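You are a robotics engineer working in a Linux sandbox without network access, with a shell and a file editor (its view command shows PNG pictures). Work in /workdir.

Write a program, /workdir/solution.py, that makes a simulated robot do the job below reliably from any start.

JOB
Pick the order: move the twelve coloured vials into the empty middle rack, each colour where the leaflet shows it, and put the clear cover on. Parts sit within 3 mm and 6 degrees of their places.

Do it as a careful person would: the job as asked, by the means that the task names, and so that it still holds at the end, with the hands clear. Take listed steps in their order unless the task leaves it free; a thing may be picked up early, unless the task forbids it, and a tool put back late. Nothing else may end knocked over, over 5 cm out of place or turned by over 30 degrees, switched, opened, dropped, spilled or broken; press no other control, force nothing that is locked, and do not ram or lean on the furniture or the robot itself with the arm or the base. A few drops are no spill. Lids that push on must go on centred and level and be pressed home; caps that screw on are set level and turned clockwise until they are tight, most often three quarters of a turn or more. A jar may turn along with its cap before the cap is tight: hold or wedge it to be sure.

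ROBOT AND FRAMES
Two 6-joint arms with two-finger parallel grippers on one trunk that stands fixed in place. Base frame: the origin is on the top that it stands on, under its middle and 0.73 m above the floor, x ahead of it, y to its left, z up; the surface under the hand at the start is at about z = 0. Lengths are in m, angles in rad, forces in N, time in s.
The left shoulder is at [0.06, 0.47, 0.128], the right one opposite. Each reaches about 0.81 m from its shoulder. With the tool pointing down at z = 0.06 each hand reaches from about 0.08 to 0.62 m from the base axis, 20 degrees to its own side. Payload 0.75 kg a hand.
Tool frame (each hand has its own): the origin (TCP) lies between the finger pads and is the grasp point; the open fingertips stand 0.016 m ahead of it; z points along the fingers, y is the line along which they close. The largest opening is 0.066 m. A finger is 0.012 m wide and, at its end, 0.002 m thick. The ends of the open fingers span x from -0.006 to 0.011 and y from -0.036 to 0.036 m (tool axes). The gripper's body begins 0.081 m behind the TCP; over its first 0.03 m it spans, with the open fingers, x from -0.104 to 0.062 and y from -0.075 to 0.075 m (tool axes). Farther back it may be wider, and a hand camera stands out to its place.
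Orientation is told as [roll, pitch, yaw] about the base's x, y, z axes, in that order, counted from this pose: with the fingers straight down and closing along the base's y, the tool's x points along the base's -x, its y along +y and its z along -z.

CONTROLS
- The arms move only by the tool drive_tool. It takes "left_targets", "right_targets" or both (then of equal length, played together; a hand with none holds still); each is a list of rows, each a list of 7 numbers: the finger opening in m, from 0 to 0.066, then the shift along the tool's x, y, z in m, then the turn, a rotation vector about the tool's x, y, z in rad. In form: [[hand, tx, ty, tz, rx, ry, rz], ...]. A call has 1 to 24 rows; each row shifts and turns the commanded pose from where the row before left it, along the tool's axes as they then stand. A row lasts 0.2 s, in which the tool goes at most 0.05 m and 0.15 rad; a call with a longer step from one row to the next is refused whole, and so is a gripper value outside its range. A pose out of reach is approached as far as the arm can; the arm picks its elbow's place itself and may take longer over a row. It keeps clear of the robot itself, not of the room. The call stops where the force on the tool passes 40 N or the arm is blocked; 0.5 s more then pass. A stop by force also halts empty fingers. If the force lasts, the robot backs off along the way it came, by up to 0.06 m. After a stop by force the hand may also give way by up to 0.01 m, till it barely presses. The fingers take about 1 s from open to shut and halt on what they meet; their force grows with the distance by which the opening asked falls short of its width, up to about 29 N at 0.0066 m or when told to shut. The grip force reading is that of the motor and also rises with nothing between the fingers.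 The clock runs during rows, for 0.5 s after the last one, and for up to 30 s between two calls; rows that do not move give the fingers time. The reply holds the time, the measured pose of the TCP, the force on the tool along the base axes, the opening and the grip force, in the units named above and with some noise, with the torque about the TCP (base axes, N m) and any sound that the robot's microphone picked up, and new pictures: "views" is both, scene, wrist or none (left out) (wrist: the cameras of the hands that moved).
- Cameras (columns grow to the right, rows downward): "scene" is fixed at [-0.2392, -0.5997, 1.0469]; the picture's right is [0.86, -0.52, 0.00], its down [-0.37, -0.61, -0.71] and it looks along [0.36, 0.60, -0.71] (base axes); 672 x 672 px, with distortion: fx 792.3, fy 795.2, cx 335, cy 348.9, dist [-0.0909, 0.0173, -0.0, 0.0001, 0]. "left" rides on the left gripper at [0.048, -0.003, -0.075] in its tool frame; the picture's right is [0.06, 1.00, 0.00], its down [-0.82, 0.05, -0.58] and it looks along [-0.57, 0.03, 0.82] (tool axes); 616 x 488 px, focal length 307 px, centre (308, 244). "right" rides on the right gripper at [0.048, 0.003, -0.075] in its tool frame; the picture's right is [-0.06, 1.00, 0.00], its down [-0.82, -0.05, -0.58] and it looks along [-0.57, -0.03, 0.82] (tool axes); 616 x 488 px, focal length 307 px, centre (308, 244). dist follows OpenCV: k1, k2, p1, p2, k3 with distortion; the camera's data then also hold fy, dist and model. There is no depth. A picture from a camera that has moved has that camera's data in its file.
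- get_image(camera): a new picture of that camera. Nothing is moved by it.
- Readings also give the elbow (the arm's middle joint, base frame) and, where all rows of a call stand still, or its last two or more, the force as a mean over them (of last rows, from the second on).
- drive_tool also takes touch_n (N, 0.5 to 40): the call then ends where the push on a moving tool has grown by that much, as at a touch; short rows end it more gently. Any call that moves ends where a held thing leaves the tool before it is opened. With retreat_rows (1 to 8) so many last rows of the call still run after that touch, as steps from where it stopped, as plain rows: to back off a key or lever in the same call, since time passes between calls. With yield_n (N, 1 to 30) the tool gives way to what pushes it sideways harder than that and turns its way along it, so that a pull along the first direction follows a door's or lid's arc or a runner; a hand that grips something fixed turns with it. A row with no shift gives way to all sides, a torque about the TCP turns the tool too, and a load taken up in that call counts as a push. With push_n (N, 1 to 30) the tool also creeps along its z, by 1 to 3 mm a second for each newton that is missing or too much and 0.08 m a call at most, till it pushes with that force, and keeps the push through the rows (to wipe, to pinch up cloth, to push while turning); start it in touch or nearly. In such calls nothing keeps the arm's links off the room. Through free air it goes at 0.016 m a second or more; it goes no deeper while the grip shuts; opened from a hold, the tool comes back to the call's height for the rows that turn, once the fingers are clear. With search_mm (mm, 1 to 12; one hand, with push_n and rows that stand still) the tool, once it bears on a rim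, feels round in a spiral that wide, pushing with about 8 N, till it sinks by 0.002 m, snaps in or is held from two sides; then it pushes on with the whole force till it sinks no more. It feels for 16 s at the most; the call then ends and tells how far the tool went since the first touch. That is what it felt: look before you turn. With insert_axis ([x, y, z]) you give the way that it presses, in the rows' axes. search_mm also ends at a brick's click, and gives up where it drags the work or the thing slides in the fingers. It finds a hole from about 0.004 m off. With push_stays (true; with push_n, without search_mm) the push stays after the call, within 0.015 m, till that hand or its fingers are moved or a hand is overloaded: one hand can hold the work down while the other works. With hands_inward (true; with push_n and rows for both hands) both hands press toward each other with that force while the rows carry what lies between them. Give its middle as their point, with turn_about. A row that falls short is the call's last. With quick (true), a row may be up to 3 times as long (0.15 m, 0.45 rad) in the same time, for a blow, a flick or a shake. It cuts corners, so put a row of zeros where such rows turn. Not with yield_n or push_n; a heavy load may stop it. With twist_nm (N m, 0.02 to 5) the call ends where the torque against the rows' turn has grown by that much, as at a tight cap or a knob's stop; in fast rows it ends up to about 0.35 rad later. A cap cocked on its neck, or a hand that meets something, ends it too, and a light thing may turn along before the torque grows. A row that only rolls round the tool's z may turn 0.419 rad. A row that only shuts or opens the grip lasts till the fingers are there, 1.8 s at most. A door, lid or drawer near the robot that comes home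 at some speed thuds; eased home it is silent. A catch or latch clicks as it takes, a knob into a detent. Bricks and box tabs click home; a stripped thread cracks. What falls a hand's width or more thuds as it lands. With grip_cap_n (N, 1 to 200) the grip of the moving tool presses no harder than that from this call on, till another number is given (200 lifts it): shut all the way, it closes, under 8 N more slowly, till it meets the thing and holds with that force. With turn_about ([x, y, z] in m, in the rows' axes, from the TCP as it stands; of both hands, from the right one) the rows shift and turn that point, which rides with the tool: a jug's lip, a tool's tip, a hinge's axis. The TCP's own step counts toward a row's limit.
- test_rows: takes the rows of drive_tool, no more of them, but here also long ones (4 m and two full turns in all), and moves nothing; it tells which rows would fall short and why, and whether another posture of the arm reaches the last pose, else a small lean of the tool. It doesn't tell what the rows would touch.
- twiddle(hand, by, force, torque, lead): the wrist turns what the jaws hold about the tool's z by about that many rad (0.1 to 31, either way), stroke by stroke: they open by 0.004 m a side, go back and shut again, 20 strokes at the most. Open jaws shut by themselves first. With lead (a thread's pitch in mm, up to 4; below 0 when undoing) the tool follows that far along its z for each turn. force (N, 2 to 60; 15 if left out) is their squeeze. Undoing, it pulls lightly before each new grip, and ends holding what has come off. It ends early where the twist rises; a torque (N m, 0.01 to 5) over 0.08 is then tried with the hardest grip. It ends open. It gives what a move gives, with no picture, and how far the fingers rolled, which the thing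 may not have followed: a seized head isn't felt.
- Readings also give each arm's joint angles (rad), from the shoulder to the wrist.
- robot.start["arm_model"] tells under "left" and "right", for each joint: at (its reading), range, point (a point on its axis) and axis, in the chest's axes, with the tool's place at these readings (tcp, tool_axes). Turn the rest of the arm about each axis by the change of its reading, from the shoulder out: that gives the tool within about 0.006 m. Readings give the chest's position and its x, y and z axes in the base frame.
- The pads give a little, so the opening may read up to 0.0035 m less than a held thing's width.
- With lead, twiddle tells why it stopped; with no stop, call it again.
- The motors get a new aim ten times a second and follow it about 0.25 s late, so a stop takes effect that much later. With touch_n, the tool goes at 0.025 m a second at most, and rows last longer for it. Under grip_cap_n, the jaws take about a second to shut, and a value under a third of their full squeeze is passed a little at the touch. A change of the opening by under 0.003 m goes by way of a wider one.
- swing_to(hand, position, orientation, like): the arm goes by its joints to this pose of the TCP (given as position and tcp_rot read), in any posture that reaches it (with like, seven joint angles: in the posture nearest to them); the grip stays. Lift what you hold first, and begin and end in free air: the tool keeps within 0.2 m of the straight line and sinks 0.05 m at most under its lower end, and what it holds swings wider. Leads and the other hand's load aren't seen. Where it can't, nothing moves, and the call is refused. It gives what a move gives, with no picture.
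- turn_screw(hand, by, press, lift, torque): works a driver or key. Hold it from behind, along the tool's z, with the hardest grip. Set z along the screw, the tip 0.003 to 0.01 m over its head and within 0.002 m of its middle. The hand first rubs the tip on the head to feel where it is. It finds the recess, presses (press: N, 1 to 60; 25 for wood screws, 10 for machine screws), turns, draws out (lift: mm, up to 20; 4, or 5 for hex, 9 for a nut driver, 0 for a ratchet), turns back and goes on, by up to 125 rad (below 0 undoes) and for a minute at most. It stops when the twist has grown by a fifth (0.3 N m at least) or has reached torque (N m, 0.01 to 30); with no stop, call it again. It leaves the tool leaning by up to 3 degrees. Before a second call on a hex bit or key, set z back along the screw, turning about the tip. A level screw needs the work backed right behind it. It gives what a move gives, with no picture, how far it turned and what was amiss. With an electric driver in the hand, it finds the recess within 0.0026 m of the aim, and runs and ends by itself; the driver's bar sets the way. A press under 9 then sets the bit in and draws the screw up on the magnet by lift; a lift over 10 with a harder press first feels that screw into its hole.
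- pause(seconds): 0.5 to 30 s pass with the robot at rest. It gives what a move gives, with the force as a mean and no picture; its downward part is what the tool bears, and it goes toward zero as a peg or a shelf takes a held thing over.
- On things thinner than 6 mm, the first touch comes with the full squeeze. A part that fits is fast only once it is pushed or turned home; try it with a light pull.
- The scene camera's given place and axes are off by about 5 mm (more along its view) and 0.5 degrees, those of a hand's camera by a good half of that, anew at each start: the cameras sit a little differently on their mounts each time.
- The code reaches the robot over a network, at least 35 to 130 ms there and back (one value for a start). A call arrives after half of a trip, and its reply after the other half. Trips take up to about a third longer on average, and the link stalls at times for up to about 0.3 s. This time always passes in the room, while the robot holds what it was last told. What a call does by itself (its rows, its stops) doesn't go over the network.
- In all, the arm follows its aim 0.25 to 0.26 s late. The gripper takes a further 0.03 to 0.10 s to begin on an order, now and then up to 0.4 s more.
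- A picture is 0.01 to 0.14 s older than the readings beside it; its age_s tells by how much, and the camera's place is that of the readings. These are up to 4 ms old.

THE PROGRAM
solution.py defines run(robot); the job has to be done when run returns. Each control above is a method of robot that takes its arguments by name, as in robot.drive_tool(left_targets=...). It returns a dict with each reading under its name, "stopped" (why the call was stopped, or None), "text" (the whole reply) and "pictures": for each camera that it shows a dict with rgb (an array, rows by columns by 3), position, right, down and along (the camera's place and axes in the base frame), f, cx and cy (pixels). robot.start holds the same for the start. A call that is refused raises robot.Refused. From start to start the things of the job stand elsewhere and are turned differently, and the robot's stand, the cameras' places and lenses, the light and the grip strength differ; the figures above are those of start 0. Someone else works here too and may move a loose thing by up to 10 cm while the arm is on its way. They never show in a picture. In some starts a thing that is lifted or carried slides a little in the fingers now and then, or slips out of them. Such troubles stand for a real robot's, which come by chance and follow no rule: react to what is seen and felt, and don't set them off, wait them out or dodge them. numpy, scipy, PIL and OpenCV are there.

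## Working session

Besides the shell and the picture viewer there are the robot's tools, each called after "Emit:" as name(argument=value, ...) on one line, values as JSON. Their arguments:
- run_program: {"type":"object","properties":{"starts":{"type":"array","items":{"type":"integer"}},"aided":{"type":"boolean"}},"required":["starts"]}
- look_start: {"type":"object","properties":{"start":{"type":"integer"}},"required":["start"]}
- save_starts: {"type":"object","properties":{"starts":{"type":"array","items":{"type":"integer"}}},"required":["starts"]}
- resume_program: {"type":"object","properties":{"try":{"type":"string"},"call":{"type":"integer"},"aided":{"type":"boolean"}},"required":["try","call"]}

Start 0 reads:
time: 0.0
left_position: [0.3476, 0.4322, 0.3103]
left_tcp_rot: [0.0, 0.014, 0.002]
left_wrist_force: [0.4, -0.5, 0.3]
left_torque: [0.0, 0.0, 0.01]
left_opening: 0.066
left_grip_force: 0.1
left_joint angles: [0.131, -0.187, 0.0, 1.501, 0.002, 1.841, 0.131]
left_elbow: [0.063, 0.4699, 0.434]
right_position: [0.2876, -0.0207, 0.2232]
right_tcp_rot: [-0.016, 0.009, 0.005]
right_wrist_force: [-0.4, -0.3, -0.5]
right_torque: [0.02, -0.04, 0.0]
right_opening: 0.066
right_grip_force: 0.0
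right_joint angles: [1.101, 0.597, 0.0, 0.703, 0.0, 1.861, 1.096]
right_elbow: [0.1592, -0.2762, 0.3428]
chest position: [0.0001, 0.0001, 0.128]
chest axes: [[1.0, 0.0004, 0.0], [-0.0004, 1.0, 0.0], [0.0, 0.0, 1.0]]
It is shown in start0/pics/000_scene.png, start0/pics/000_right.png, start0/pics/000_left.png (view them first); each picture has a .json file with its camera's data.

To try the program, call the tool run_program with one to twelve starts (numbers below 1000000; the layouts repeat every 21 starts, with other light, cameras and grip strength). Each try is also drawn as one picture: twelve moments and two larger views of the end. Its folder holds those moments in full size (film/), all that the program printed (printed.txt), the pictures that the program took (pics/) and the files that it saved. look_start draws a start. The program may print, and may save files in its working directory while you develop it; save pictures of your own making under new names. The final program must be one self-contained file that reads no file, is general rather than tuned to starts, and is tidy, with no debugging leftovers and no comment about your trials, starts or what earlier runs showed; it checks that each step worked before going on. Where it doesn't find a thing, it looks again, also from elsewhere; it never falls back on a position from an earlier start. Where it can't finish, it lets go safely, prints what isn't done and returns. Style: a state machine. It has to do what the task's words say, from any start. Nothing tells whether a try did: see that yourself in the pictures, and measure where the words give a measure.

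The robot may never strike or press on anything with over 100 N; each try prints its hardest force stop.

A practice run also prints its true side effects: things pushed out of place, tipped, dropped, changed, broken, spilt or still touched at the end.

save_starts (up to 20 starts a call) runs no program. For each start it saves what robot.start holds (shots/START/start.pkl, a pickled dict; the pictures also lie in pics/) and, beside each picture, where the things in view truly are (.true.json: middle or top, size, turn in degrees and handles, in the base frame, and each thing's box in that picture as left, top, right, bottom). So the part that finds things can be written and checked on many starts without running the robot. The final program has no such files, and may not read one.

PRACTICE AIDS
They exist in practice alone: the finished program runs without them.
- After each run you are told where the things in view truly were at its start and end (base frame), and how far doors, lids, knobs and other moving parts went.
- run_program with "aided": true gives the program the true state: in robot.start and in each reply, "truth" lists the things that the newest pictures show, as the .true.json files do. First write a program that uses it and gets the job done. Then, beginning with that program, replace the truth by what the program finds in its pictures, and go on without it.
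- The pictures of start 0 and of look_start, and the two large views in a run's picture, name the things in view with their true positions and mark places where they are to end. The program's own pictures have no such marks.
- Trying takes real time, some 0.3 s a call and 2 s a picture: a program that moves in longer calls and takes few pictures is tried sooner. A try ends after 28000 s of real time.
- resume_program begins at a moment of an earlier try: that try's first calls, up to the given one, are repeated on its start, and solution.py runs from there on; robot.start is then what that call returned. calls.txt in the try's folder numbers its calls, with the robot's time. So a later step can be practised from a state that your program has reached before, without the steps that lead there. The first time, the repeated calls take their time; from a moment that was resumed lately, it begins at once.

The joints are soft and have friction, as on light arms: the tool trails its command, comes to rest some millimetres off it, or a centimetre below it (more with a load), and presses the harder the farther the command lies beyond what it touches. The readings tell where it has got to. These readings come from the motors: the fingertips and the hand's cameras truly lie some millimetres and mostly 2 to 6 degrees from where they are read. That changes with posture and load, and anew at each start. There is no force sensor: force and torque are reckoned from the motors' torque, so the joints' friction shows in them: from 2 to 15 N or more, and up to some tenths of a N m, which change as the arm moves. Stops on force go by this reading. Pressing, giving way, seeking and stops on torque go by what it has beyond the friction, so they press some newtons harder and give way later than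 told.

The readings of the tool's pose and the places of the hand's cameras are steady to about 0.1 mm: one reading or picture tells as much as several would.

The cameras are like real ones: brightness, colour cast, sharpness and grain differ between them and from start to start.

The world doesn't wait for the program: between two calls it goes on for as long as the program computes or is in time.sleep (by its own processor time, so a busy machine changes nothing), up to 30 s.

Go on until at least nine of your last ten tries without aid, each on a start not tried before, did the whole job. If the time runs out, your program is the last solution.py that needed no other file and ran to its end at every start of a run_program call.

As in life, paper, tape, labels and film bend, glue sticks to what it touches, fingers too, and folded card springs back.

```bash
cd /workdir; ls -laR . | head -50; nproc; free -g; python3 -c "import cv2, numpy, scipy; print(cv2.__version__, numpy.__version__, scipy.__version__)"; cat start0/pics/*.json
```

```text
.:
total 16
drwxr-xr-x  4 agent agent 4096 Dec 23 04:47 .
drwxr-xr-x 22 root  root  4096 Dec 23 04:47 ..
drwxr-xr-x  2 agent agent 4096 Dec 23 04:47 pics
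drwxr-xr-x  3 agent agent 4096 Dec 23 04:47 start0

./pics:
total 8
drwxr-xr-x 2 agent agent 4096 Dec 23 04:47 .
drwxr-xr-x 4 agent agent 4096 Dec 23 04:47 ..

./start0:
total 12
drwxr-xr-x 3 agent agent 4096 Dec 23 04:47 .
drwxr-xr-x 4 agent agent 4096 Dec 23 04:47 ..
drwxr-xr-x 2 agent agent 4096 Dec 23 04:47 pics

./start0/pics:
total 1536
drwxr-xr-x 2 agent agent   4096 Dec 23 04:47 .
drwxr-xr-x 3 agent agent   4096 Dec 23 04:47 ..
-rw-r--r-- 1 agent agent    198 Jan  1  1970 000_left.json
-rw-r--r-- 1 agent agent 425649 Jan  1  1970 000_left.png
-rw-r--r-- 1 agent agent    198 Jan  1  1970 000_right.json
-rw-r--r-- 1 agent agent 405413 Jan  1  1970 000_right.png
-rw-r--r-- 1 agent agent    275 Jan  1  1970 000_scene.json
-rw-r--r-- 1 agent agent 718645 Jan  1  1970 000_scene.png
2
               total        used        free      shared  buff/cache   available
Mem:               3           0           3           0           0           3
Swap:              0           0           0
4.12.0 2.3.5 1.16.1
{"position": [0.3011, 0.4291, 0.3865], "right": [-0.0605, 0.9981, 0.0007], "down": [0.8247, 0.0496, 0.5634], "along": [0.5624, 0.0348, -0.8262], "f": 306.7, "cx": 308.0, "cy": 244.0, "age_s": 0.029}{"position": [0.2399, -0.017, 0.2994], "right": [0.0543, 0.9984, -0.017], "down": [0.8216, -0.0351, 0.569], "along": [0.5675, -0.0449, -0.8221], "f": 306.7, "cx": 308.0, "cy": 244.0, "age_s": 0.049}{"position": [-0.2392, -0.5997, 1.0469], "right": [0.8564, -0.5163, 0.0], "down": [-0.3655, -0.6063, -0.7063], "along": [0.3646, 0.6048, -0.708], "f": 792.3, "cx": 335.0, "cy": 348.9, "fy": 795.2, "dist": [-0.0909, 0.0173, -0.0, 0.0001, 0], "model": "radial", "age_s": 0.016}
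```

View /workdir/start0/pics/000_scene.png

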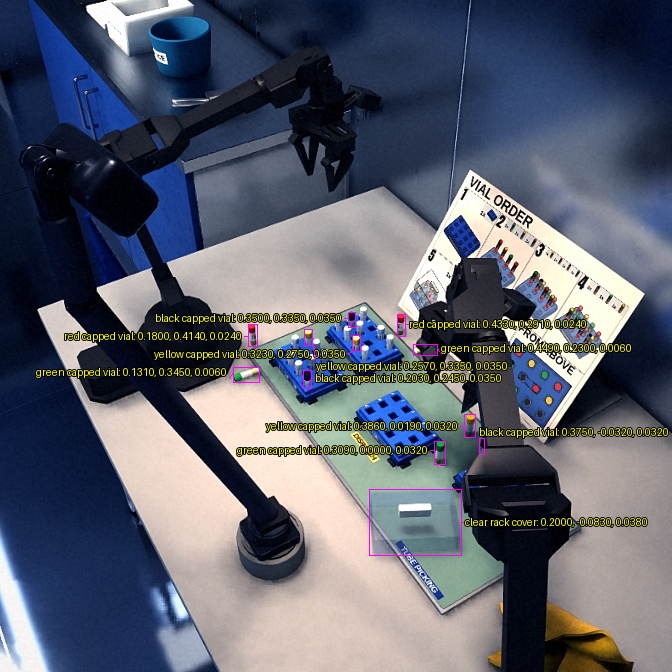

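View /workdir/start0/pics/000_right.png

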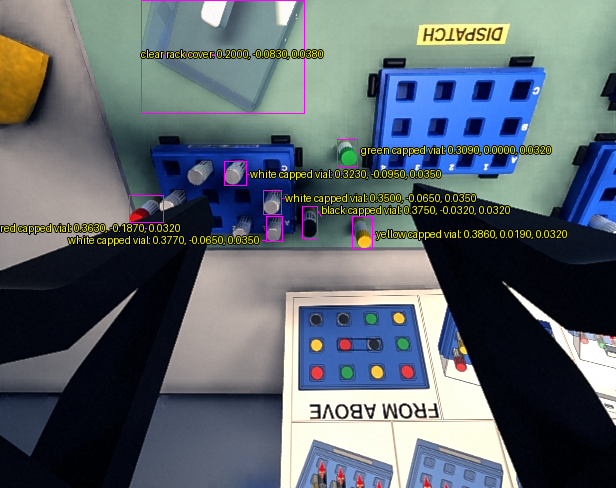

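View /workdir/start0/pics/000_left.png

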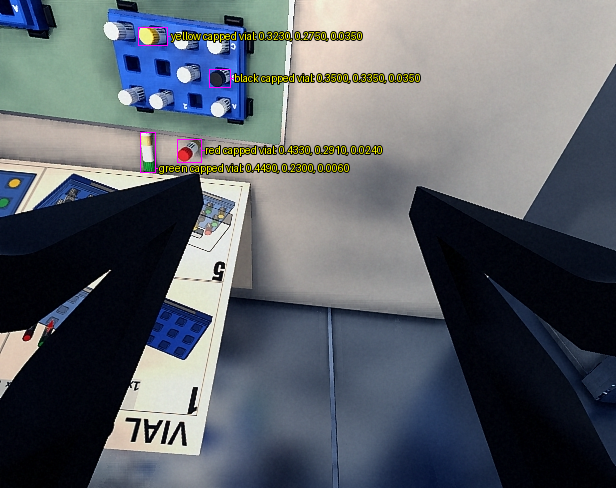

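Emit:
save_starts(starts=[0,1,2,3,4,5,6,7,8,9,10,11,12,13,14,15,16,17,18,19])

```text
shots/0: start.pkl, pics/000_scene.true.json, pics/000_right.true.json, pics/000_left.true.json
shots/1: start.pkl, pics/000_scene.true.json, pics/000_right.true.json, pics/000_left.true.json
shots/2: start.pkl, pics/000_scene.true.json, pics/000_right.true.json, pics/000_left.true.json
shots/3: start.pkl, pics/000_scene.true.json, pics/000_right.true.json, pics/000_left.true.json
shots/4: start.pkl, pics/000_scene.true.json, pics/000_right.true.json, pics/000_left.true.json
shots/5: start.pkl, pics/000_scene.true.json, pics/000_right.true.json, pics/000_left.true.json
shots/6: start.pkl, pics/000_scene.true.json, pics/000_right.true.json, pics/000_left.true.json
shots/7: start.pkl, pics/000_scene.true.json, pics/000_right.true.json, pics/000_left.true.json
shots/8: start.pkl, pics/000_scene.true.json, pics/000_right.true.json, pics/000_left.true.json
shots/9: start.pkl, pics/000_scene.true.json, pics/000_right.true.json, pics/000_left.true.json
shots/10: start.pkl, pics/000_scene.true.json, pics/000_right.true.json, pics/000_left.true.json
shots/11: start.pkl, pics/000_scene.true.json, pics/000_right.true.json, pics/000_left.true.json
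shots/12: start.pkl, pics/000_scene.true.json, pics/000_right.true.json, pics/000_left.true.json
shots/13: start.pkl, pics/000_scene.true.json, pics/000_right.true.json, pics/000_left.true.json
shots/14: start.pkl, pics/000_scene.true.json, pics/000_right.true.json, pics/000_left.true.json
shots/15: start.pkl, pics/000_scene.true.json, pics/000_right.true.json, pics/000_left.true.json
shots/16: start.pkl, pics/000_scene.true.json, pics/000_right.true.json, pics/000_left.true.json
shots/17: start.pkl, pics/000_scene.true.json, pics/000_right.true.json, pics/000_left.true.json
shots/18: start.pkl, pics/000_scene.true.json, pics/000_right.true.json, pics/000_left.true.json
shots/19: start.pkl, pics/000_scene.true.json, pics/000_right.true.json, pics/000_left.true.json
```

```bash
cd /workdir; ls -R shots/0; cat shots/0/pics/000_scene.true.json; echo; cat shots/0/pics/000_right.true.json; echo; python3 -c "
import pickle
d=pickle.load(open('shots/0/start.pkl','rb'))
for k,v in d.items():
    if k=='pictures':
        for c,p in v.items(): print(c,{a:(b if a!='rgb' else b.shape) for a,b in p.items()})
    else: print(k,':',v)
"
```

```text
shots/0:
pics
start.pkl

shots/0/pics:
000_left.json
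000_left.png
000_left.true.json
000_right.json
000_right.png
000_right.true.json
000_scene.json
000_scene.png
000_scene.true.json
{"time_s": 0.0, "things": [{"name": "red capped vial", "centre": [0.433, 0.291, 0.024], "size": [0.013, 0.013, 0.048], "yaw": -55.0, "tilt": 0, "foot_top_z": [0.0, 0.048], "box": [397, 314, 405, 336]}, {"name": "black capped vial", "centre": [0.35, 0.335, 0.035], "size": [0.013, 0.013, 0.048], "yaw": -76.0, "tilt": 0, "foot_top_z": [0.011, 0.059], "box": [348, 312, 355, 327]}, {"name": "green capped vial", "centre": [0.449, 0.23, 0.006], "size": [0.013, 0.013, 0.048], "yaw": 87.0, "tilt": 89, "foot_top_z": [-0.002, 0.015], "box": [413, 344, 437, 355]}, {"name": "yellow capped vial", "centre": [0.323, 0.275, 0.035], "size": [0.013, 0.013, 0.048], "yaw": -68.0, "tilt": 0, "foot_top_z": [0.011, 0.059], "box": [352, 335, 360, 351]}, {"name": "yellow capped vial", "centre": [0.257, 0.335, 0.035], "size": [0.013, 0.013, 0.048], "yaw": -139.0, "tilt": 0, "foot_top_z": [0.011, 0.059], "box": [304, 329, 312, 345]}, {"name": "green capped vial", "centre": [0.131, 0.345, 0.006], "size": [0.013, 0.013, 0.048], "yaw": -92.0, "tilt": 89, "foot_top_z": [-0.003, 0.016], "box": [233, 367, 259, 382]}, {"name": "red capped vial", "centre": [0.18, 0.414, 0.024], "size": [0.013, 0.013, 0.048], "yaw": 42.0, "tilt": 0, "foot_top_z": [0.0, 0.048], "box": [248, 324, 257, 346]}, {"name": "black capped vial", "centre": [0.203, 0.245, 0.035], "size": [0.013, 0.013, 0.048], "yaw": -88.0, "tilt": 0, "foot_top_z": [0.011, 0.059], "box": [303, 370, 311, 388]}, {"name": "black capped vial", "centre": [0.375, -0.032, 0.032], "size": [0.013, 0.013, 0.048], "yaw": -75.0, "tilt": 0, "foot_top_z": [0.008, 0.056], "box": [479, 438, 484, 454]}, {"name": "red capped vial", "centre":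 [0.363, -0.187, 0.032], "size": [0.013, 0.013, 0.048], "yaw": 175.0, "tilt": 0, "foot_top_z": [0.008, 0.056]}, {"name": "green capped vial", "centre": [0.309, 0.0, 0.032], "size": [0.013, 0.013, 0.048], "yaw": 124.0, "tilt": 0, "foot_top_z": [0.008, 0.056], "box": [434, 441, 445, 464]}, {"name": "yellow capped vial", "centre": [0.386, 0.019, 0.032], "size": [0.013, 0.013, 0.048], "yaw": 111.0, "tilt": 0, "foot_top_z": [0.008, 0.056], "box": [464, 414, 475, 437]}, {"name": "clear rack cover", "centre": [0.2, -0.083, 0.038], "size": [0.128, 0.086, 0.059], "yaw": -29.0, "tilt": 0, "foot_top_z": [0.008, 0.067], "box": [369, 489, 461, 555]}, {"name": "white capped vial", "centre": [0.35, -0.065, 0.035], "size": [0.013, 0.013, 0.048], "yaw": -94.0, "tilt": 0, "foot_top_z": [0.011, 0.059]}, {"name": "white capped vial", "centre": [0.323, -0.095, 0.035], "size": [0.013, 0.013, 0.048], "yaw": -132.0, "tilt": 0, "foot_top_z": [0.011, 0.059]}, {"name": "white capped vial", "centre": [0.377, -0.065, 0.035], "size": [0.013, 0.013, 0.048], "yaw": -35.0, "tilt": 0, "foot_top_z": [0.011, 0.059]}]}
{"time_s": 0.0, "things": [{"name": "red capped vial", "centre": [0.433, 0.291, 0.024], "size": [0.013, 0.013, 0.048], "yaw": -55.0, "tilt": 0, "foot_top_z": [0.0, 0.048]}, {"name": "black capped vial", "centre": [0.35, 0.335, 0.035], "size": [0.013, 0.013, 0.048], "yaw": -76.0, "tilt": 0, "foot_top_z": [0.011, 0.059]}, {"name": "green capped vial", "centre": [0.449, 0.23, 0.006], "size": [0.013, 0.013, 0.048], "yaw": 87.0, "tilt": 89, "foot_top_z": [-0.002, 0.015]}, {"name": "yellow capped vial", "centre": [0.323, 0.275, 0.035], "size": [0.013, 0.013, 0.048], "yaw": -68.0, "tilt": 0, "foot_top_z": [0.011, 0.059]}, {"name": "yellow capped vial", "centre": [0.257, 0.335, 0.035], "size": [0.013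, 0.013, 0.048], "yaw": -139.0, "tilt": 0, "foot_top_z": [0.011, 0.059]}, {"name": "green capped vial", "centre": [0.131, 0.345, 0.006], "size": [0.013, 0.013, 0.048], "yaw": -92.0, "tilt": 89, "foot_top_z": [-0.003, 0.016]}, {"name": "red capped vial", "centre": [0.18, 0.414, 0.024], "size": [0.013, 0.013, 0.048], "yaw": 42.0, "tilt": 0, "foot_top_z": [0.0, 0.048]}, {"name": "black capped vial", "centre": [0.203, 0.245, 0.035], "size": [0.013, 0.013, 0.048], "yaw": -88.0, "tilt": 0, "foot_top_z": [0.011, 0.059]}, {"name": "black capped vial", "centre": [0.375, -0.032, 0.032], "size": [0.013, 0.013, 0.048], "yaw": -75.0, "tilt": 0, "foot_top_z": [0.008, 0.056], "box": [302, 206, 317, 238]}, {"name": "red capped vial", "centre": [0.363, -0.187, 0.032], "size": [0.013, 0.013, 0.048], "yaw": 175.0, "tilt": 0, "foot_top_z": [0.008, 0.056], "box": [129, 195, 163, 222]}, {"name": "green capped vial", "centre": [0.309, 0.0, 0.032], "size": [0.013, 0.013, 0.048], "yaw": 124.0, "tilt": 0, "foot_top_z": [0.008, 0.056], "box": [337, 139, 357, 166]}, {"name": "yellow capped vial", "centre": [0.386, 0.019, 0.032], "size": [0.013, 0.013, 0.048], "yaw": 111.0, "tilt": 0, "foot_top_z": [0.008, 0.056], "box": [352, 216, 372, 248]}, {"name": "clear rack cover", "centre": [0.2, -0.083, 0.038], "size": [0.128, 0.086, 0.059], "yaw": -29.0, "tilt": 0, "foot_top_z": [0.008, 0.067], "box": [141, 0, 304, 113]}, {"name": "white capped vial", "centre": [0.35, -0.065, 0.035], "size": [0.013, 0.013, 0.048], "yaw": -94.0, "tilt": 0, "foot_top_z": [0.011, 0.059], "box": [263, 190, 281, 214]}, {"name": "white capped vial", "centre": [0.323, -0.095, 0.035], "size": [0.013, 0.013, 0.048], "yaw": -132.0, "tilt": 0, "foot_top_z": [0.011, 0.059], "box": [224, 161, 246, 185]}, {"name": "white capped vial", "centre":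 [0.377, -0.065, 0.035], "size": [0.013, 0.013, 0.048], "yaw": -35.0, "tilt": 0, "foot_top_z": [0.011, 0.059], "box": [266, 216, 282, 241]}]}
stopped : None
text : time: 0.0
left_position: [0.3476, 0.4322, 0.3103]
left_tcp_rot: [0.0, 0.014, 0.002]
left_wrist_force: [0.4, -0.5, 0.3]
left_torque: [0.0, 0.0, 0.01]
left_opening: 0.066
left_grip_force: 0.1
left_joint angles: [0.131, -0.187, 0.0, 1.501, 0.002, 1.841, 0.131]
left_elbow: [0.063, 0.4699, 0.434]
right_position: [0.2876, -0.0207, 0.2232]
right_tcp_rot: [-0.016, 0.009, 0.005]
right_wrist_force: [-0.4, -0.3, -0.5]
right_torque: [0.02, -0.04, 0.0]
right_opening: 0.066
right_grip_force: 0.0
right_joint angles: [1.101, 0.597, 0.0, 0.703, 0.0, 1.861, 1.096]
right_elbow: [0.1592, -0.2762, 0.3428]
chest position: [0.0001, 0.0001, 0.128]
chest axes: [[1.0, 0.0004, 0.0], [-0.0004, 1.0, 0.0], [0.0, 0.0, 1.0]]
time : 0.0
left_position : [0.3476, 0.4322, 0.3103]
left_tcp_rot : [0.0, 0.014, 0.002]
left_wrist_force : [0.4, -0.5, 0.3]
left_torque : [0.0, 0.0, 0.01]
left_opening : 0.066
left_grip_force : 0.1
left_joint angles : [0.131, -0.187, 0.0, 1.501, 0.002, 1.841, 0.131]
left_elbow : [0.063, 0.4699, 0.434]
right_position : [0.2876, -0.0207, 0.2232]
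right_tcp_rot : [-0.016, 0.009, 0.005]
right_wrist_force : [-0.4, -0.3, -0.5]
right_torque : [0.02, -0.04, 0.0]
right_opening : 0.066
right_grip_force : 0.0
right_joint angles : [1.101, 0.597, 0.0, 0.703, 0.0, 1.861, 1.096]
right_elbow : [0.1592, -0.2762, 0.3428]
chest position : [0.0001, 0.0001, 0.128]
chest axes : [[1.0, 0.0004, 0.0], [-0.0004, 1.0, 0.0], [0.0, 0.0, 1.0]]
scene {'position': array([-0.2392, -0.5997,  1.0469]), 'right': array([ 0.8564, -0.5163,  0.    ]), 'down': array([-0.3655, -0.6063, -0.7063]), 'along': array([ 0.3646,  0.6048, -0.708 ]), 'f': 792.3, 'cx': 335.0, 'cy': 348.9, 'fy': 795.2, 'dist': array([-0.0909,  0.0173, -0.    ,  0.0001,  0.    ]), 'model': 'radial', 'age_s': 0.016, 'rgb': (672, 672, 3)}
right {'position': array([ 0.2399, -0.017 ,  0.2994]), 'right': array([ 0.0543,  0.9984, -0.017 ]), 'down': array([ 0.8216, -0.0351,  0.569 ]), 'along': array([ 0.5675, -0.0449, -0.8221]), 'f': 306.7, 'cx': 308.0, 'cy': 244.0, 'age_s': 0.049, 'rgb': (488, 616, 3)}
left {'position': array([0.3011, 0.4291, 0.3865]), 'right': array([-6.050e-02,  9.981e-01,  7.000e-04]), 'down': array([0.8247, 0.0496, 0.5634]), 'along': array([ 0.5624,  0.0348, -0.8262]), 'f': 306.7, 'cx': 308.0, 'cy': 244.0, 'age_s': 0.029, 'rgb': (488, 616, 3)}
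arm_model : {'left': {'at': [0.13055, -0.18588, 0.0, 1.50029, 0.0014, 1.84202, 0.13073], 'range': [[-3.05433, 3.05433], [-1.81514, 1.22173], [0.0, 0.0], [0.03491, 3.10669], [-3.05433, 3.05433], [-1.8326, 2.19911], [-3.05433, 3.05433]], 'point': [[0.06, 0.47, -0.048], [0.06, 0.47, 0.0], [0.06, 0.47, 0.0], [0.063, 0.4696, 0.3059], [0.2549, 0.4444, 0.3566], [0.3508, 0.4318, 0.382], [0.3492, 0.4319, 0.2773]], 'axis': [[0.0, 0.0, -1.0], [0.1301, 0.9915, 0.0], [0.0, 0.0, 0.0], [0.1301, 0.9915, 0.0], [-0.9591, 0.1259, -0.2537], [0.1305, 0.9915, -0.0013], [0.0148, -0.0006, 0.9999]], 'slides': [False, False, False, False, False, False, False], 'tcp': [0.3479, 0.432, 0.1823], 'tool_axes': [[-0.9999, -0.0007, 0.014], [-0.0007, 1.0, 0.0006], [-0.014, 0.0006, -0.9999]]}, 'right': {'at': [1.10165, 0.5969, 0.0, 0.70284, 0.0007, 1.86, 1.09572], 'range': [[-3.05433, 3.05433], [-1.81514, 1.22173], [0.0, 0.0], [0.03491, 3.10669], [-3.05433, 3.05433], [-1.8326, 2.19911], [-3.05433, 3.05433]], 'point': [[0.06, -0.47, -0.048], [0.06, -0.47, 0.0], [0.06, -0.47, 0.0], [0.1585, -0.2757, 0.2147], [0.2456, -0.1038, 0.2682], [0.2892, -0.0179, 0.295], [0.2883, -0.0195, 0.1903]], 'axis': [[0.0, 0.0, 1.0], [-0.8919, 0.4521, 0.0], [0.0, 0.0, 0.0], [-0.8919, 0.4521, 0.0], [0.4356, 0.8594, 0.2678], [-0.892, 0.452, 0.0006], [-0.0087, -0.0159, -0.9998]], 'slides': [False, False, False, False, False, False, False], 'tcp': [0.2875, -0.021, 0.0953], 'tool_axes': [[-1.0, -0.0052, 0.008], [-0.0053, 0.9999, -0.0158], [-0.0079, -0.0159, -0.9998]]}}
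```

Emit:
save_starts(starts=[20,21,22,23,24,25,26,27,28,29,30,31,32,33,34,35,36,37,38,39])

```text
shots/20: start.pkl, pics/000_scene.true.json, pics/000_right.true.json, pics/000_left.true.json
shots/21: start.pkl, pics/000_scene.true.json, pics/000_right.true.json, pics/000_left.true.json
shots/22: start.pkl, pics/000_scene.true.json, pics/000_right.true.json, pics/000_left.true.json
shots/23: start.pkl, pics/000_scene.true.json, pics/000_right.true.json, pics/000_left.true.json
shots/24: start.pkl, pics/000_scene.true.json, pics/000_right.true.json, pics/000_left.true.json
shots/25: start.pkl, pics/000_scene.true.json, pics/000_right.true.json, pics/000_left.true.json
shots/26: start.pkl, pics/000_scene.true.json, pics/000_right.true.json, pics/000_left.true.json
shots/27: start.pkl, pics/000_scene.true.json, pics/000_right.true.json, pics/000_left.true.json
shots/28: start.pkl, pics/000_scene.true.json, pics/000_right.true.json, pics/000_left.true.json
shots/29: start.pkl, pics/000_scene.true.json, pics/000_right.true.json, pics/000_left.true.json
shots/30: start.pkl, pics/000_scene.true.json, pics/000_right.true.json, pics/000_left.true.json
shots/31: start.pkl, pics/000_scene.true.json, pics/000_right.true.json, pics/000_left.true.json
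shots/32: start.pkl, pics/000_scene.true.json, pics/000_right.true.json, pics/000_left.true.json
shots/33: start.pkl, pics/000_scene.true.json, pics/000_right.true.json, pics/000_left.true.json
shots/34: start.pkl, pics/000_scene.true.json, pics/000_right.true.json, pics/000_left.true.json
shots/35: start.pkl, pics/000_scene.true.json, pics/000_right.true.json, pics/000_left.true.json
shots/36: start.pkl, pics/000_scene.true.json, pics/000_right.true.json, pics/000_left.true.json
shots/37: start.pkl, pics/000_scene.true.json, pics/000_right.true.json, pics/000_left.true.json
shots/38: start.pkl, pics/000_scene.true.json, pics/000_right.true.json, pics/000_left.true.json
shots/39: start.pkl, pics/000_scene.true.json, pics/000_right.true.json, pics/000_left.true.json
```

```bash
cd /workdir; mkdir -p tmp; cat > tools.py <<'EOF'
import cv2, numpy as np, pickle, json
def montage(imgs, cols, scale=1.0, labels=None):
    imgs=[cv2.resize(i,None,fx=scale,fy=scale,interpolation=cv2.INTER_AREA if scale<1 else cv2.INTER_CUBIC) for i in imgs]
    h=max(i.shape[0] for i in imgs); w=max(i.shape[1] for i in imgs)
    rows=(len(imgs)+cols-1)//cols
    M=np.zeros((rows*h,cols*w,3),np.uint8)
    for k,i in enumerate(imgs):
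        y,x=k//cols*h,k%cols*w
        M[y:y+i.shape[0],x:x+i.shape[1]]=i
        if labels: cv2.putText(M,str(labels[k]),(x+4,y+18),0,0.6,(0,255,255),2)
    return M
EOF
python3 -c "
from tools import *
for a in range(0,24,6):
    ims=[cv2.imread(f'shots/{s}/pics/000_scene.png') for s in range(a,a+6)]
    cv2.imwrite(f'tmp/m{a}.png',montage(ims,3,1.0,list(range(a,a+6))))
"
```

```text
(no output)
```

View /workdir/tmp/m0.png

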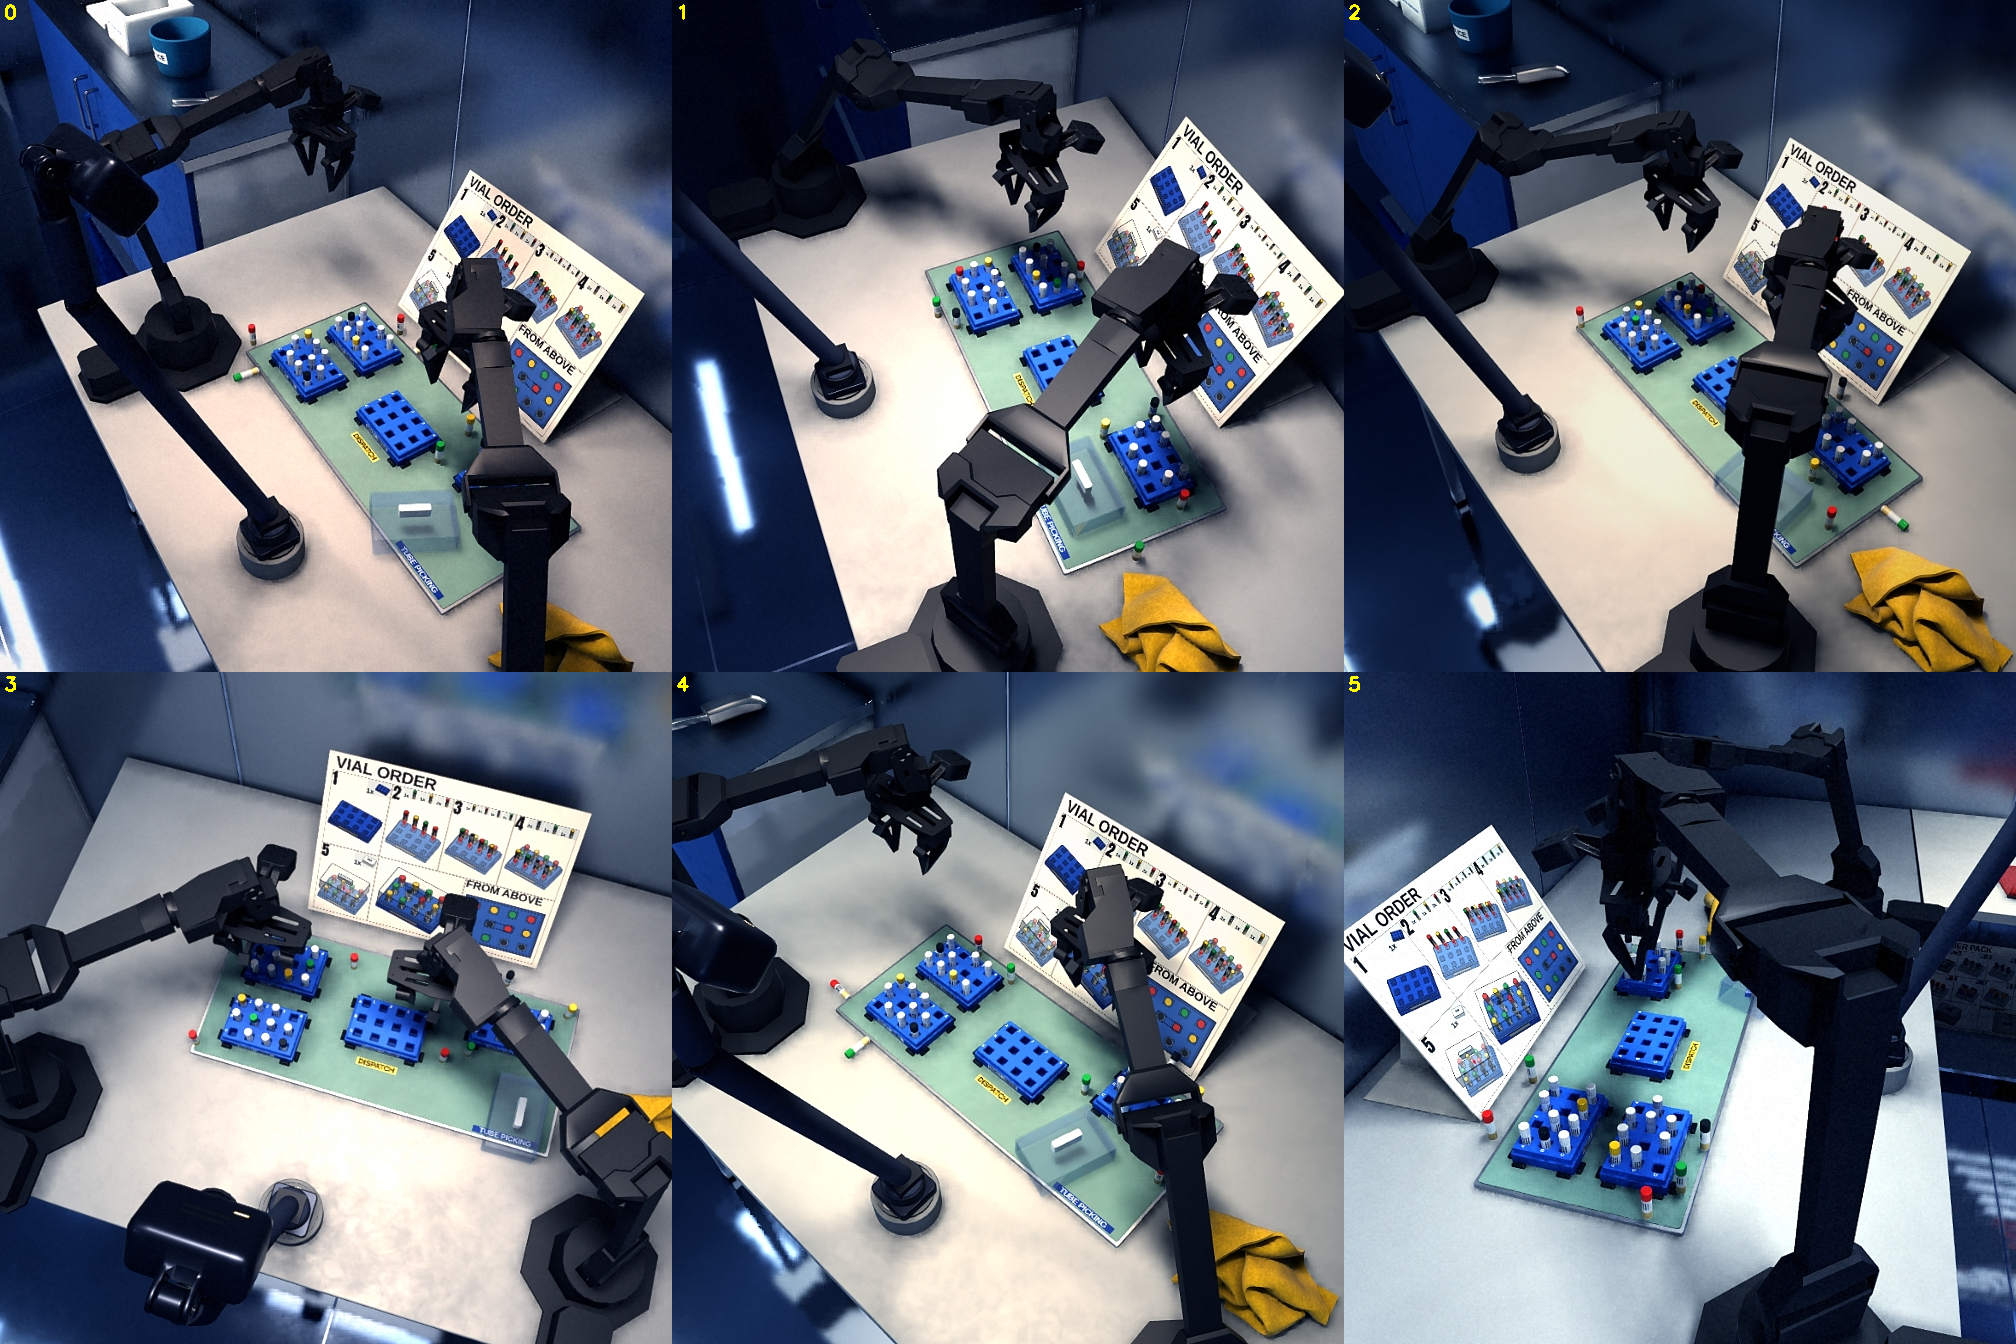

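View /workdir/tmp/m6.png

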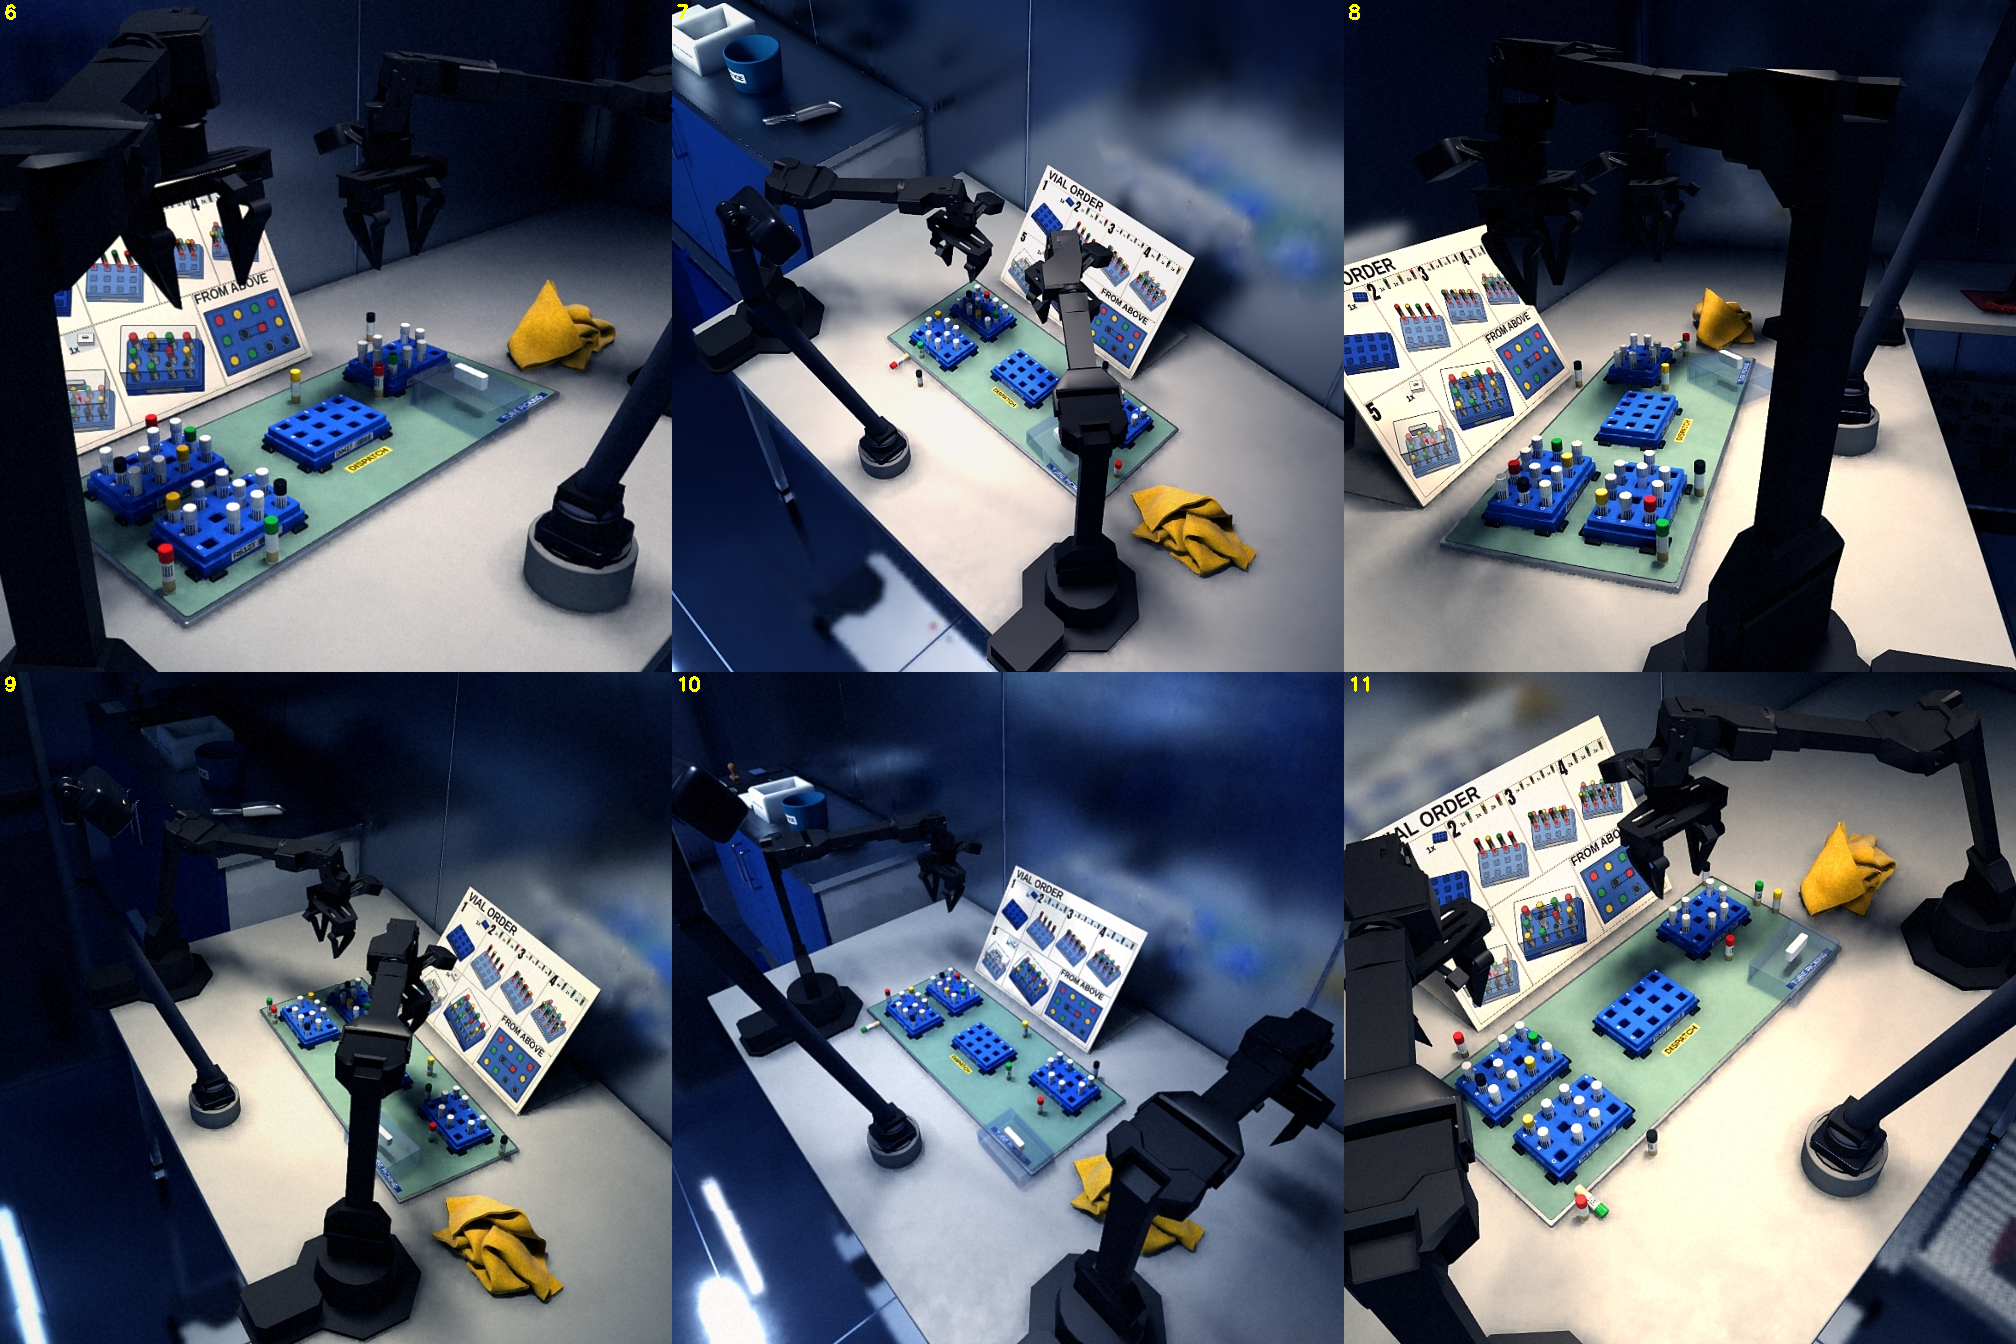

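```bash
cd /workdir; python3 -c "
import json,pickle
for s in range(0,23):
    t=json.load(open(f'shots/{s}/pics/000_scene.true.json'))['things']
    d=pickle.load(open(f'shots/{s}/start.pkl','rb'))
    print(s,'L',d['left_position'],'R',d['right_position'],'chest',d['chest position'],d['chest axes'][0], 'sh',d['arm_model']['left']['point'][1])
    print('   ',' '.join('%s(%d,%d,%d%s)'%(x['name'][0] if x['name'][0]!='c' else 'COV',x['centre'][0]*1000,x['centre'][1]*1000,x['centre'][2]*1000,(',y%d'%x['yaw'] if x['tilt']>20 or x['name'][0]=='c' else '')+(',t%d'%x['tilt'] if x['tilt']>0 else '')) for x in t if x['name'][0]!='w'))
"
```

```text
0 L [0.3476, 0.4322, 0.3103] R [0.2876, -0.0207, 0.2232] chest [0.0001, 0.0001, 0.128] [1.0, 0.0004, 0.0] sh [0.06, 0.47, 0.0]
    r(433,291,24) b(350,335,35) g(449,230,6,y87,t89) y(323,275,35) y(257,335,35) g(131,345,6,y-92,t89) r(180,414,24) b(203,245,35) b(375,-32,32) r(363,-187,32) g(309,0,32) y(386,19,32) COV(200,-83,38,y-29)
1 L [0.3472, 0.0597, 0.2232] R [0.3677, -0.3066, 0.2663] chest [-0.0002, -0.0001, 0.128] [1.0, 0.0, 0.0] sh [0.06, 0.47, 0.0]
    r(456,68,32) b(400,135,35) g(400,45,35) y(373,75,35) y(307,135,35) g(195,94,24) r(253,135,35) b(216,52,32) b(443,-233,32) r(408,-391,32) g(313,-434,24) y(354,-239,32) COV(280,-310,38,y-90)
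2 L [0.3457, 0.0674, 0.2443] R [0.3572, -0.2151, 0.2247] chest [0.0002, -0.0, 0.1279] [1.0, 0.0004, 0.0] sh [0.06, 0.47, 0.0]
    r(427,105,35) b(400,135,35) g(400,45,35) y(373,75,35) y(307,135,35) g(280,105,35) r(213,189,32) b(253,45,35) b(486,-215,24) r(288,-398,32) g(383,-444,6,y4,t89) y(327,-318,32) COV(245,-295,38,y100)
3 L [0.3241, 0.139, 0.2244] R [0.3257, -0.134, 0.2242] chest [0.0001, 0.0, 0.1279] [1.0, 0.0004, 0.0] sh [0.06, 0.47, 0.0]
    r(435,27,32) b(400,185,35) g(400,95,35) y(373,125,35) y(307,185,35) g(280,155,35) r(224,243,32) b(253,95,35) b(485,-236,24) r(315,-163,32) g(338,-201,32) y(453,-349,32) COV(250,-302,38,y-179)
4 L [0.324, 0.3015, 0.2799] R [0.3509, -0.0393, 0.2234] chest [0.0002, -0.0, 0.128] [1.0, 0.0, 0.0] sh [0.06, 0.47, 0.0]
    r(410,250,32) b(350,285,35) g(402,165,32) y(323,225,35) y(257,285,35) g(131,262,6,y-89,t89) r(190,374,6,y-4,t89) b(203,195,35) b(446,-145,20,y-162,t50) r(275,-250,32) g(318,-72,32) y(419,-215,32) COV(213,-121,38,y161)
5 L [0.3051, 0.1775, 0.2586] R [0.3435, -0.0786, 0.2235] chest [-0.0001, -0.0, 0.1278] [1.0, 0.0004, 0.0] sh [0.06, 0.47, 0.0]
    r(490,268,24) b(400,285,35) g(486,151,24) y(373,225,35) y(307,285,35) g(222,293,32) r(251,338,32) b(211,218,32) b(460,-216,32) r(371,-256,32) g(341,-133,32) y(323,-244,32) COV(203,-156,37,y72,t7)
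6 L [0.2913, 0.2002, 0.2712] R [0.3336, -0.114, 0.224] chest [0.0001, 0.0, 0.1279] [1.0, 0.0004, 0.0] sh [0.06, 0.47, 0.0]
    r(459,156,32) b(400,235,35) g(400,145,35) y(373,175,35) y(307,235,35) g(215,191,32) r(249,285,32) b(253,145,35) b(510,-274,24) r(367,-131,32) g(373,-165,35) y(431,-43,32) COV(261,-184,38,y-6)
7 L [0.3281, 0.1282, 0.2244] R [0.3104, -0.168, 0.285] chest [0.0, -0.0, 0.1279] [1.0, 0.0004, 0.0] sh [0.06, 0.47, 0.0]
    r(427,155,35) b(400,185,35) g(400,95,35) y(373,125,35) y(307,185,35) g(221,146,32) r(181,174,6,y90,t89) b(171,93,24) b(465,-171,32) r(294,-353,32) g(361,-180,32) y(342,-289,32) COV(257,-241,38,y-98)
8 L [0.3248, 0.2632, 0.28] R [0.2829, -0.0548, 0.2549] chest [0.0002, -0.0002, 0.1281] [1.0, 0.0, 0.0] sh [0.06, 0.47, 0.0]
    r(377,255,35) b(350,285,35) g(350,195,35) y(323,225,35) y(257,285,35) g(181,317,32) r(203,285,35) b(168,197,32) b(437,-79,24) r(285,-239,32) g(317,-294,6,y-12,t89) y(284,-83,32) COV(183,-126,38,y142)
9 L [0.3262, 0.1329, 0.2243] R [0.3155, -0.1574, 0.2248] chest [0.0001, -0.0, 0.1279] [1.0, 0.0004, 0.0] sh [0.06, 0.47, 0.0]
    r(494,115,24) b(400,185,35) g(400,95,35) y(373,125,35) y(307,185,35) g(218,215,32) r(215,184,32) b(253,95,35) b(434,-364,32) r(334,-274,32) g(384,-181,32) y(431,-117,32) COV(236,-252,38,y-82)
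10 L [0.4059, 0.3862, 0.2251] R [0.3958, -0.4701, 0.2037] chest [-0.0002, -0.0001, 0.128] [1.0, 0.0, 0.0] sh [0.06, 0.47, 0.0]
    r(377,305,35) b(350,335,35) g(350,245,35) y(323,275,35) y(257,335,35) g(131,334,6,y83,t89) r(209,371,32) b(203,245,35) b(419,-133,32) r(263,-126,32) g(275,-15,32) y(389,60,32) COV(163,-163,36,y-92,t6)
11 L [0.3725, 0.2599, 0.2248] R [0.3441, -0.0773, 0.2234] chest [0.0001, -0.0001, 0.128] [1.0, 0.0004, 0.0] sh [0.06, 0.47, 0.0]
    r(485,208,24) b(400,235,35) g(400,145,35) y(373,175,35) y(307,235,35) g(192,247,11,y84,t100) r(187,263,24) b(185,146,24) b(463,-289,32) r(322,-176,32) g(366,-307,32) y(332,-311,32) COV(235,-223,38,y-85)
12 L [0.2552, 0.3322, 0.3533] R [0.2894, 0.0021, 0.2228] chest [-0.0, 0.0001, 0.128] [1.0, 0.0, 0.0] sh [0.06, 0.47, 0.0]
    r(482,341,24) b(400,335,35) g(400,245,35) y(373,275,35) y(307,335,35) g(195,325,24) r(215,375,32) b(253,245,35) b(460,31,32) r(336,-54,32) g(346,0,32) y(424,50,32) COV(212,-124,38,y117) t(340,90,21)
13 L [0.328, 0.1283, 0.2242] R [0.2632, -0.119, 0.283] chest [-0.0001, -0.0002, 0.128] [1.0, 0.0004, 0.0] sh [0.06, 0.47, 0.0]
    r(516,193,24) b(400,185,35) g(400,95,35) y(373,125,35) y(307,185,35) g(195,179,24) r(221,220,32) b(253,95,35) b(456,-274,32) r(252,-360,32) g(373,-215,35) y(462,-326,32) COV(188,-253,36,y-5,t5)
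14 L [0.3309, 0.2554, 0.2652] R [0.3485, -0.0583, 0.2439] chest [-0.0, 0.0, 0.128] [1.0, 0.0, 0.0] sh [0.06, 0.47, 0.0]
    r(448,204,12,y37,t77) b(350,285,35) g(350,195,35) y(323,225,35) y(257,285,35) g(187,319,32) r(131,301,6,y84,t89) b(203,195,35) b(448,-116,15,y79,t66) r(339,-260,32) g(257,-280,24) y(454,-154,6,y-93,t89) COV(126,-135,35,y-63,t5)
15 L [0.326, 0.1355, 0.2722] R [0.3329, -0.1169, 0.224] chest [-0.0001, 0.0001, 0.1282] [1.0, 0.0004, 0.0] sh [0.06, 0.47, 0.0]
    r(459,158,32) b(400,185,35) g(400,95,35) y(373,125,35) y(307,185,35) g(214,200,32) r(253,185,35) b(223,82,32) b(500,-248,7,y73,t89) r(384,-173,32) g(348,-162,32) y(503,-329,24) COV(248,-267,38,y142) t(340,-60,21) p(340,-60,7)
16 L [0.3271, 0.1315, 0.2446] R [0.3383, -0.1005, 0.224] chest [-0.0001, -0.0, 0.128] [1.0, 0.0, 0.0] sh [0.06, 0.47, 0.0]
    r(464,161,32) b(400,235,35) g(494,224,24) y(373,175,35) y(307,235,35) g(231,315,24) r(180,251,6,y-84,t89) b(192,157,24) b(441,-132,32) r(400,-195,35) g(359,-298,32) y(351,-122,32) COV(256,-261,38,y-111)
17 L [0.2926, 0.1983, 0.2851] R [0.2887, -0.0084, 0.2229] chest [0.0001, -0.0001, 0.1279] [1.0, 0.0, 0.0] sh [0.06, 0.47, 0.0]
    r(468,271,32) b(400,335,35) g(387,190,32) y(373,275,35) y(307,335,35) g(244,391,32) r(223,295,32) b(196,254,24) b(493,-40,24) r(443,-208,32) g(365,-244,6,y-173,t89) y(410,-187,32) COV(260,-110,38,y57) t(340,90,21)
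18 L [0.3287, 0.2589, 0.2895] R [0.3437, -0.0766, 0.2233] chest [0.0001, -0.0001, 0.128] [1.0, 0.0004, 0.0] sh [0.06, 0.47, 0.0]
    r(405,172,32) b(350,285,35) g(343,165,32) y(323,225,35) y(257,285,35) g(131,239,6,y90,t89) r(175,315,32) b(166,180,32) b(415,-132,32) r(272,-68,32) g(275,-117,32) y(334,-244,32) COV(198,-213,38,y-153)
19 L [0.2976, 0.3917, 0.2945] R [0.3951, -0.4696, 0.2031] chest [-0.0, 0.0, 0.128] [1.0, 0.0, 0.0] sh [0.06, 0.47, 0.0]Traceback (most recent call last):
  File "<string>", line 7, in <module>
    print('   ',' '.join('%s(%d,%d,%d%s)'%(x['name'][0] if x['name'][0]!='c' else 'COV',x['centre'][0]*1000,x['centre'][1]*1000,x['centre'][2]*1000,(',y%d'%x['yaw'] if x['tilt']>20 or x['name'][0]=='c' else '')+(',t%d'%x['tilt'] if x['tilt']>0 else '')) for x in t if x['name'][0]!='w'))
                ~~~~~~~~^^^^^^^^^^^^^^^^^^^^^^^^^^^^^^^^^^^^^^^^^^^^^^^^^^^^^^^^^^^^^^^^^^^^^^^^^^^^^^^^^^^^^^^^^^^^^^^^^^^^^^^^^^^^^^^^^^^^^^^^^^^^^^^^^^^^^^^^^^^^^^^^^^^^^^^^^^^^^^^^^^^^^^^^^^^^^^^^^^^^^^^^^^^^^^^^^^^^^^^^^^^^^^^^^^^^^^^^^^^^^^^^^^^^^^^^^^^^^^^^^^^^^^^^^^^^^^^^^^^^^^
  File "<string>", line 7, in <genexpr>
    print('   ',' '.join('%s(%d,%d,%d%s)'%(x['name'][0] if x['name'][0]!='c' else 'COV',x['centre'][0]*1000,x['centre'][1]*1000,x['centre'][2]*1000,(',y%d'%x['yaw'] if x['tilt']>20 or x['name'][0]=='c' else '')+(',t%d'%x['tilt'] if x['tilt']>0 else '')) for x in t if x['name'][0]!='w'))
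                                                                                                                                                                        ~^^^^^^^^
KeyError: 'tilt'
```

```bash
cd /workdir; python3 -c "
from tools import *
i=cv2.imread('shots/3/pics/000_scene.png')[60:320,290:610]
cv2.imwrite('tmp/a.png',cv2.resize(i,None,fx=4,fy=4,interpolation=cv2.INTER_CUBIC))
ims=[cv2.imread(f'shots/{s}/pics/000_right.png') for s in range(0,9)]
cv2.imwrite('tmp/b.png',montage(ims,3,1.0,list(range(9))))
"
```

```text
(no output)
```

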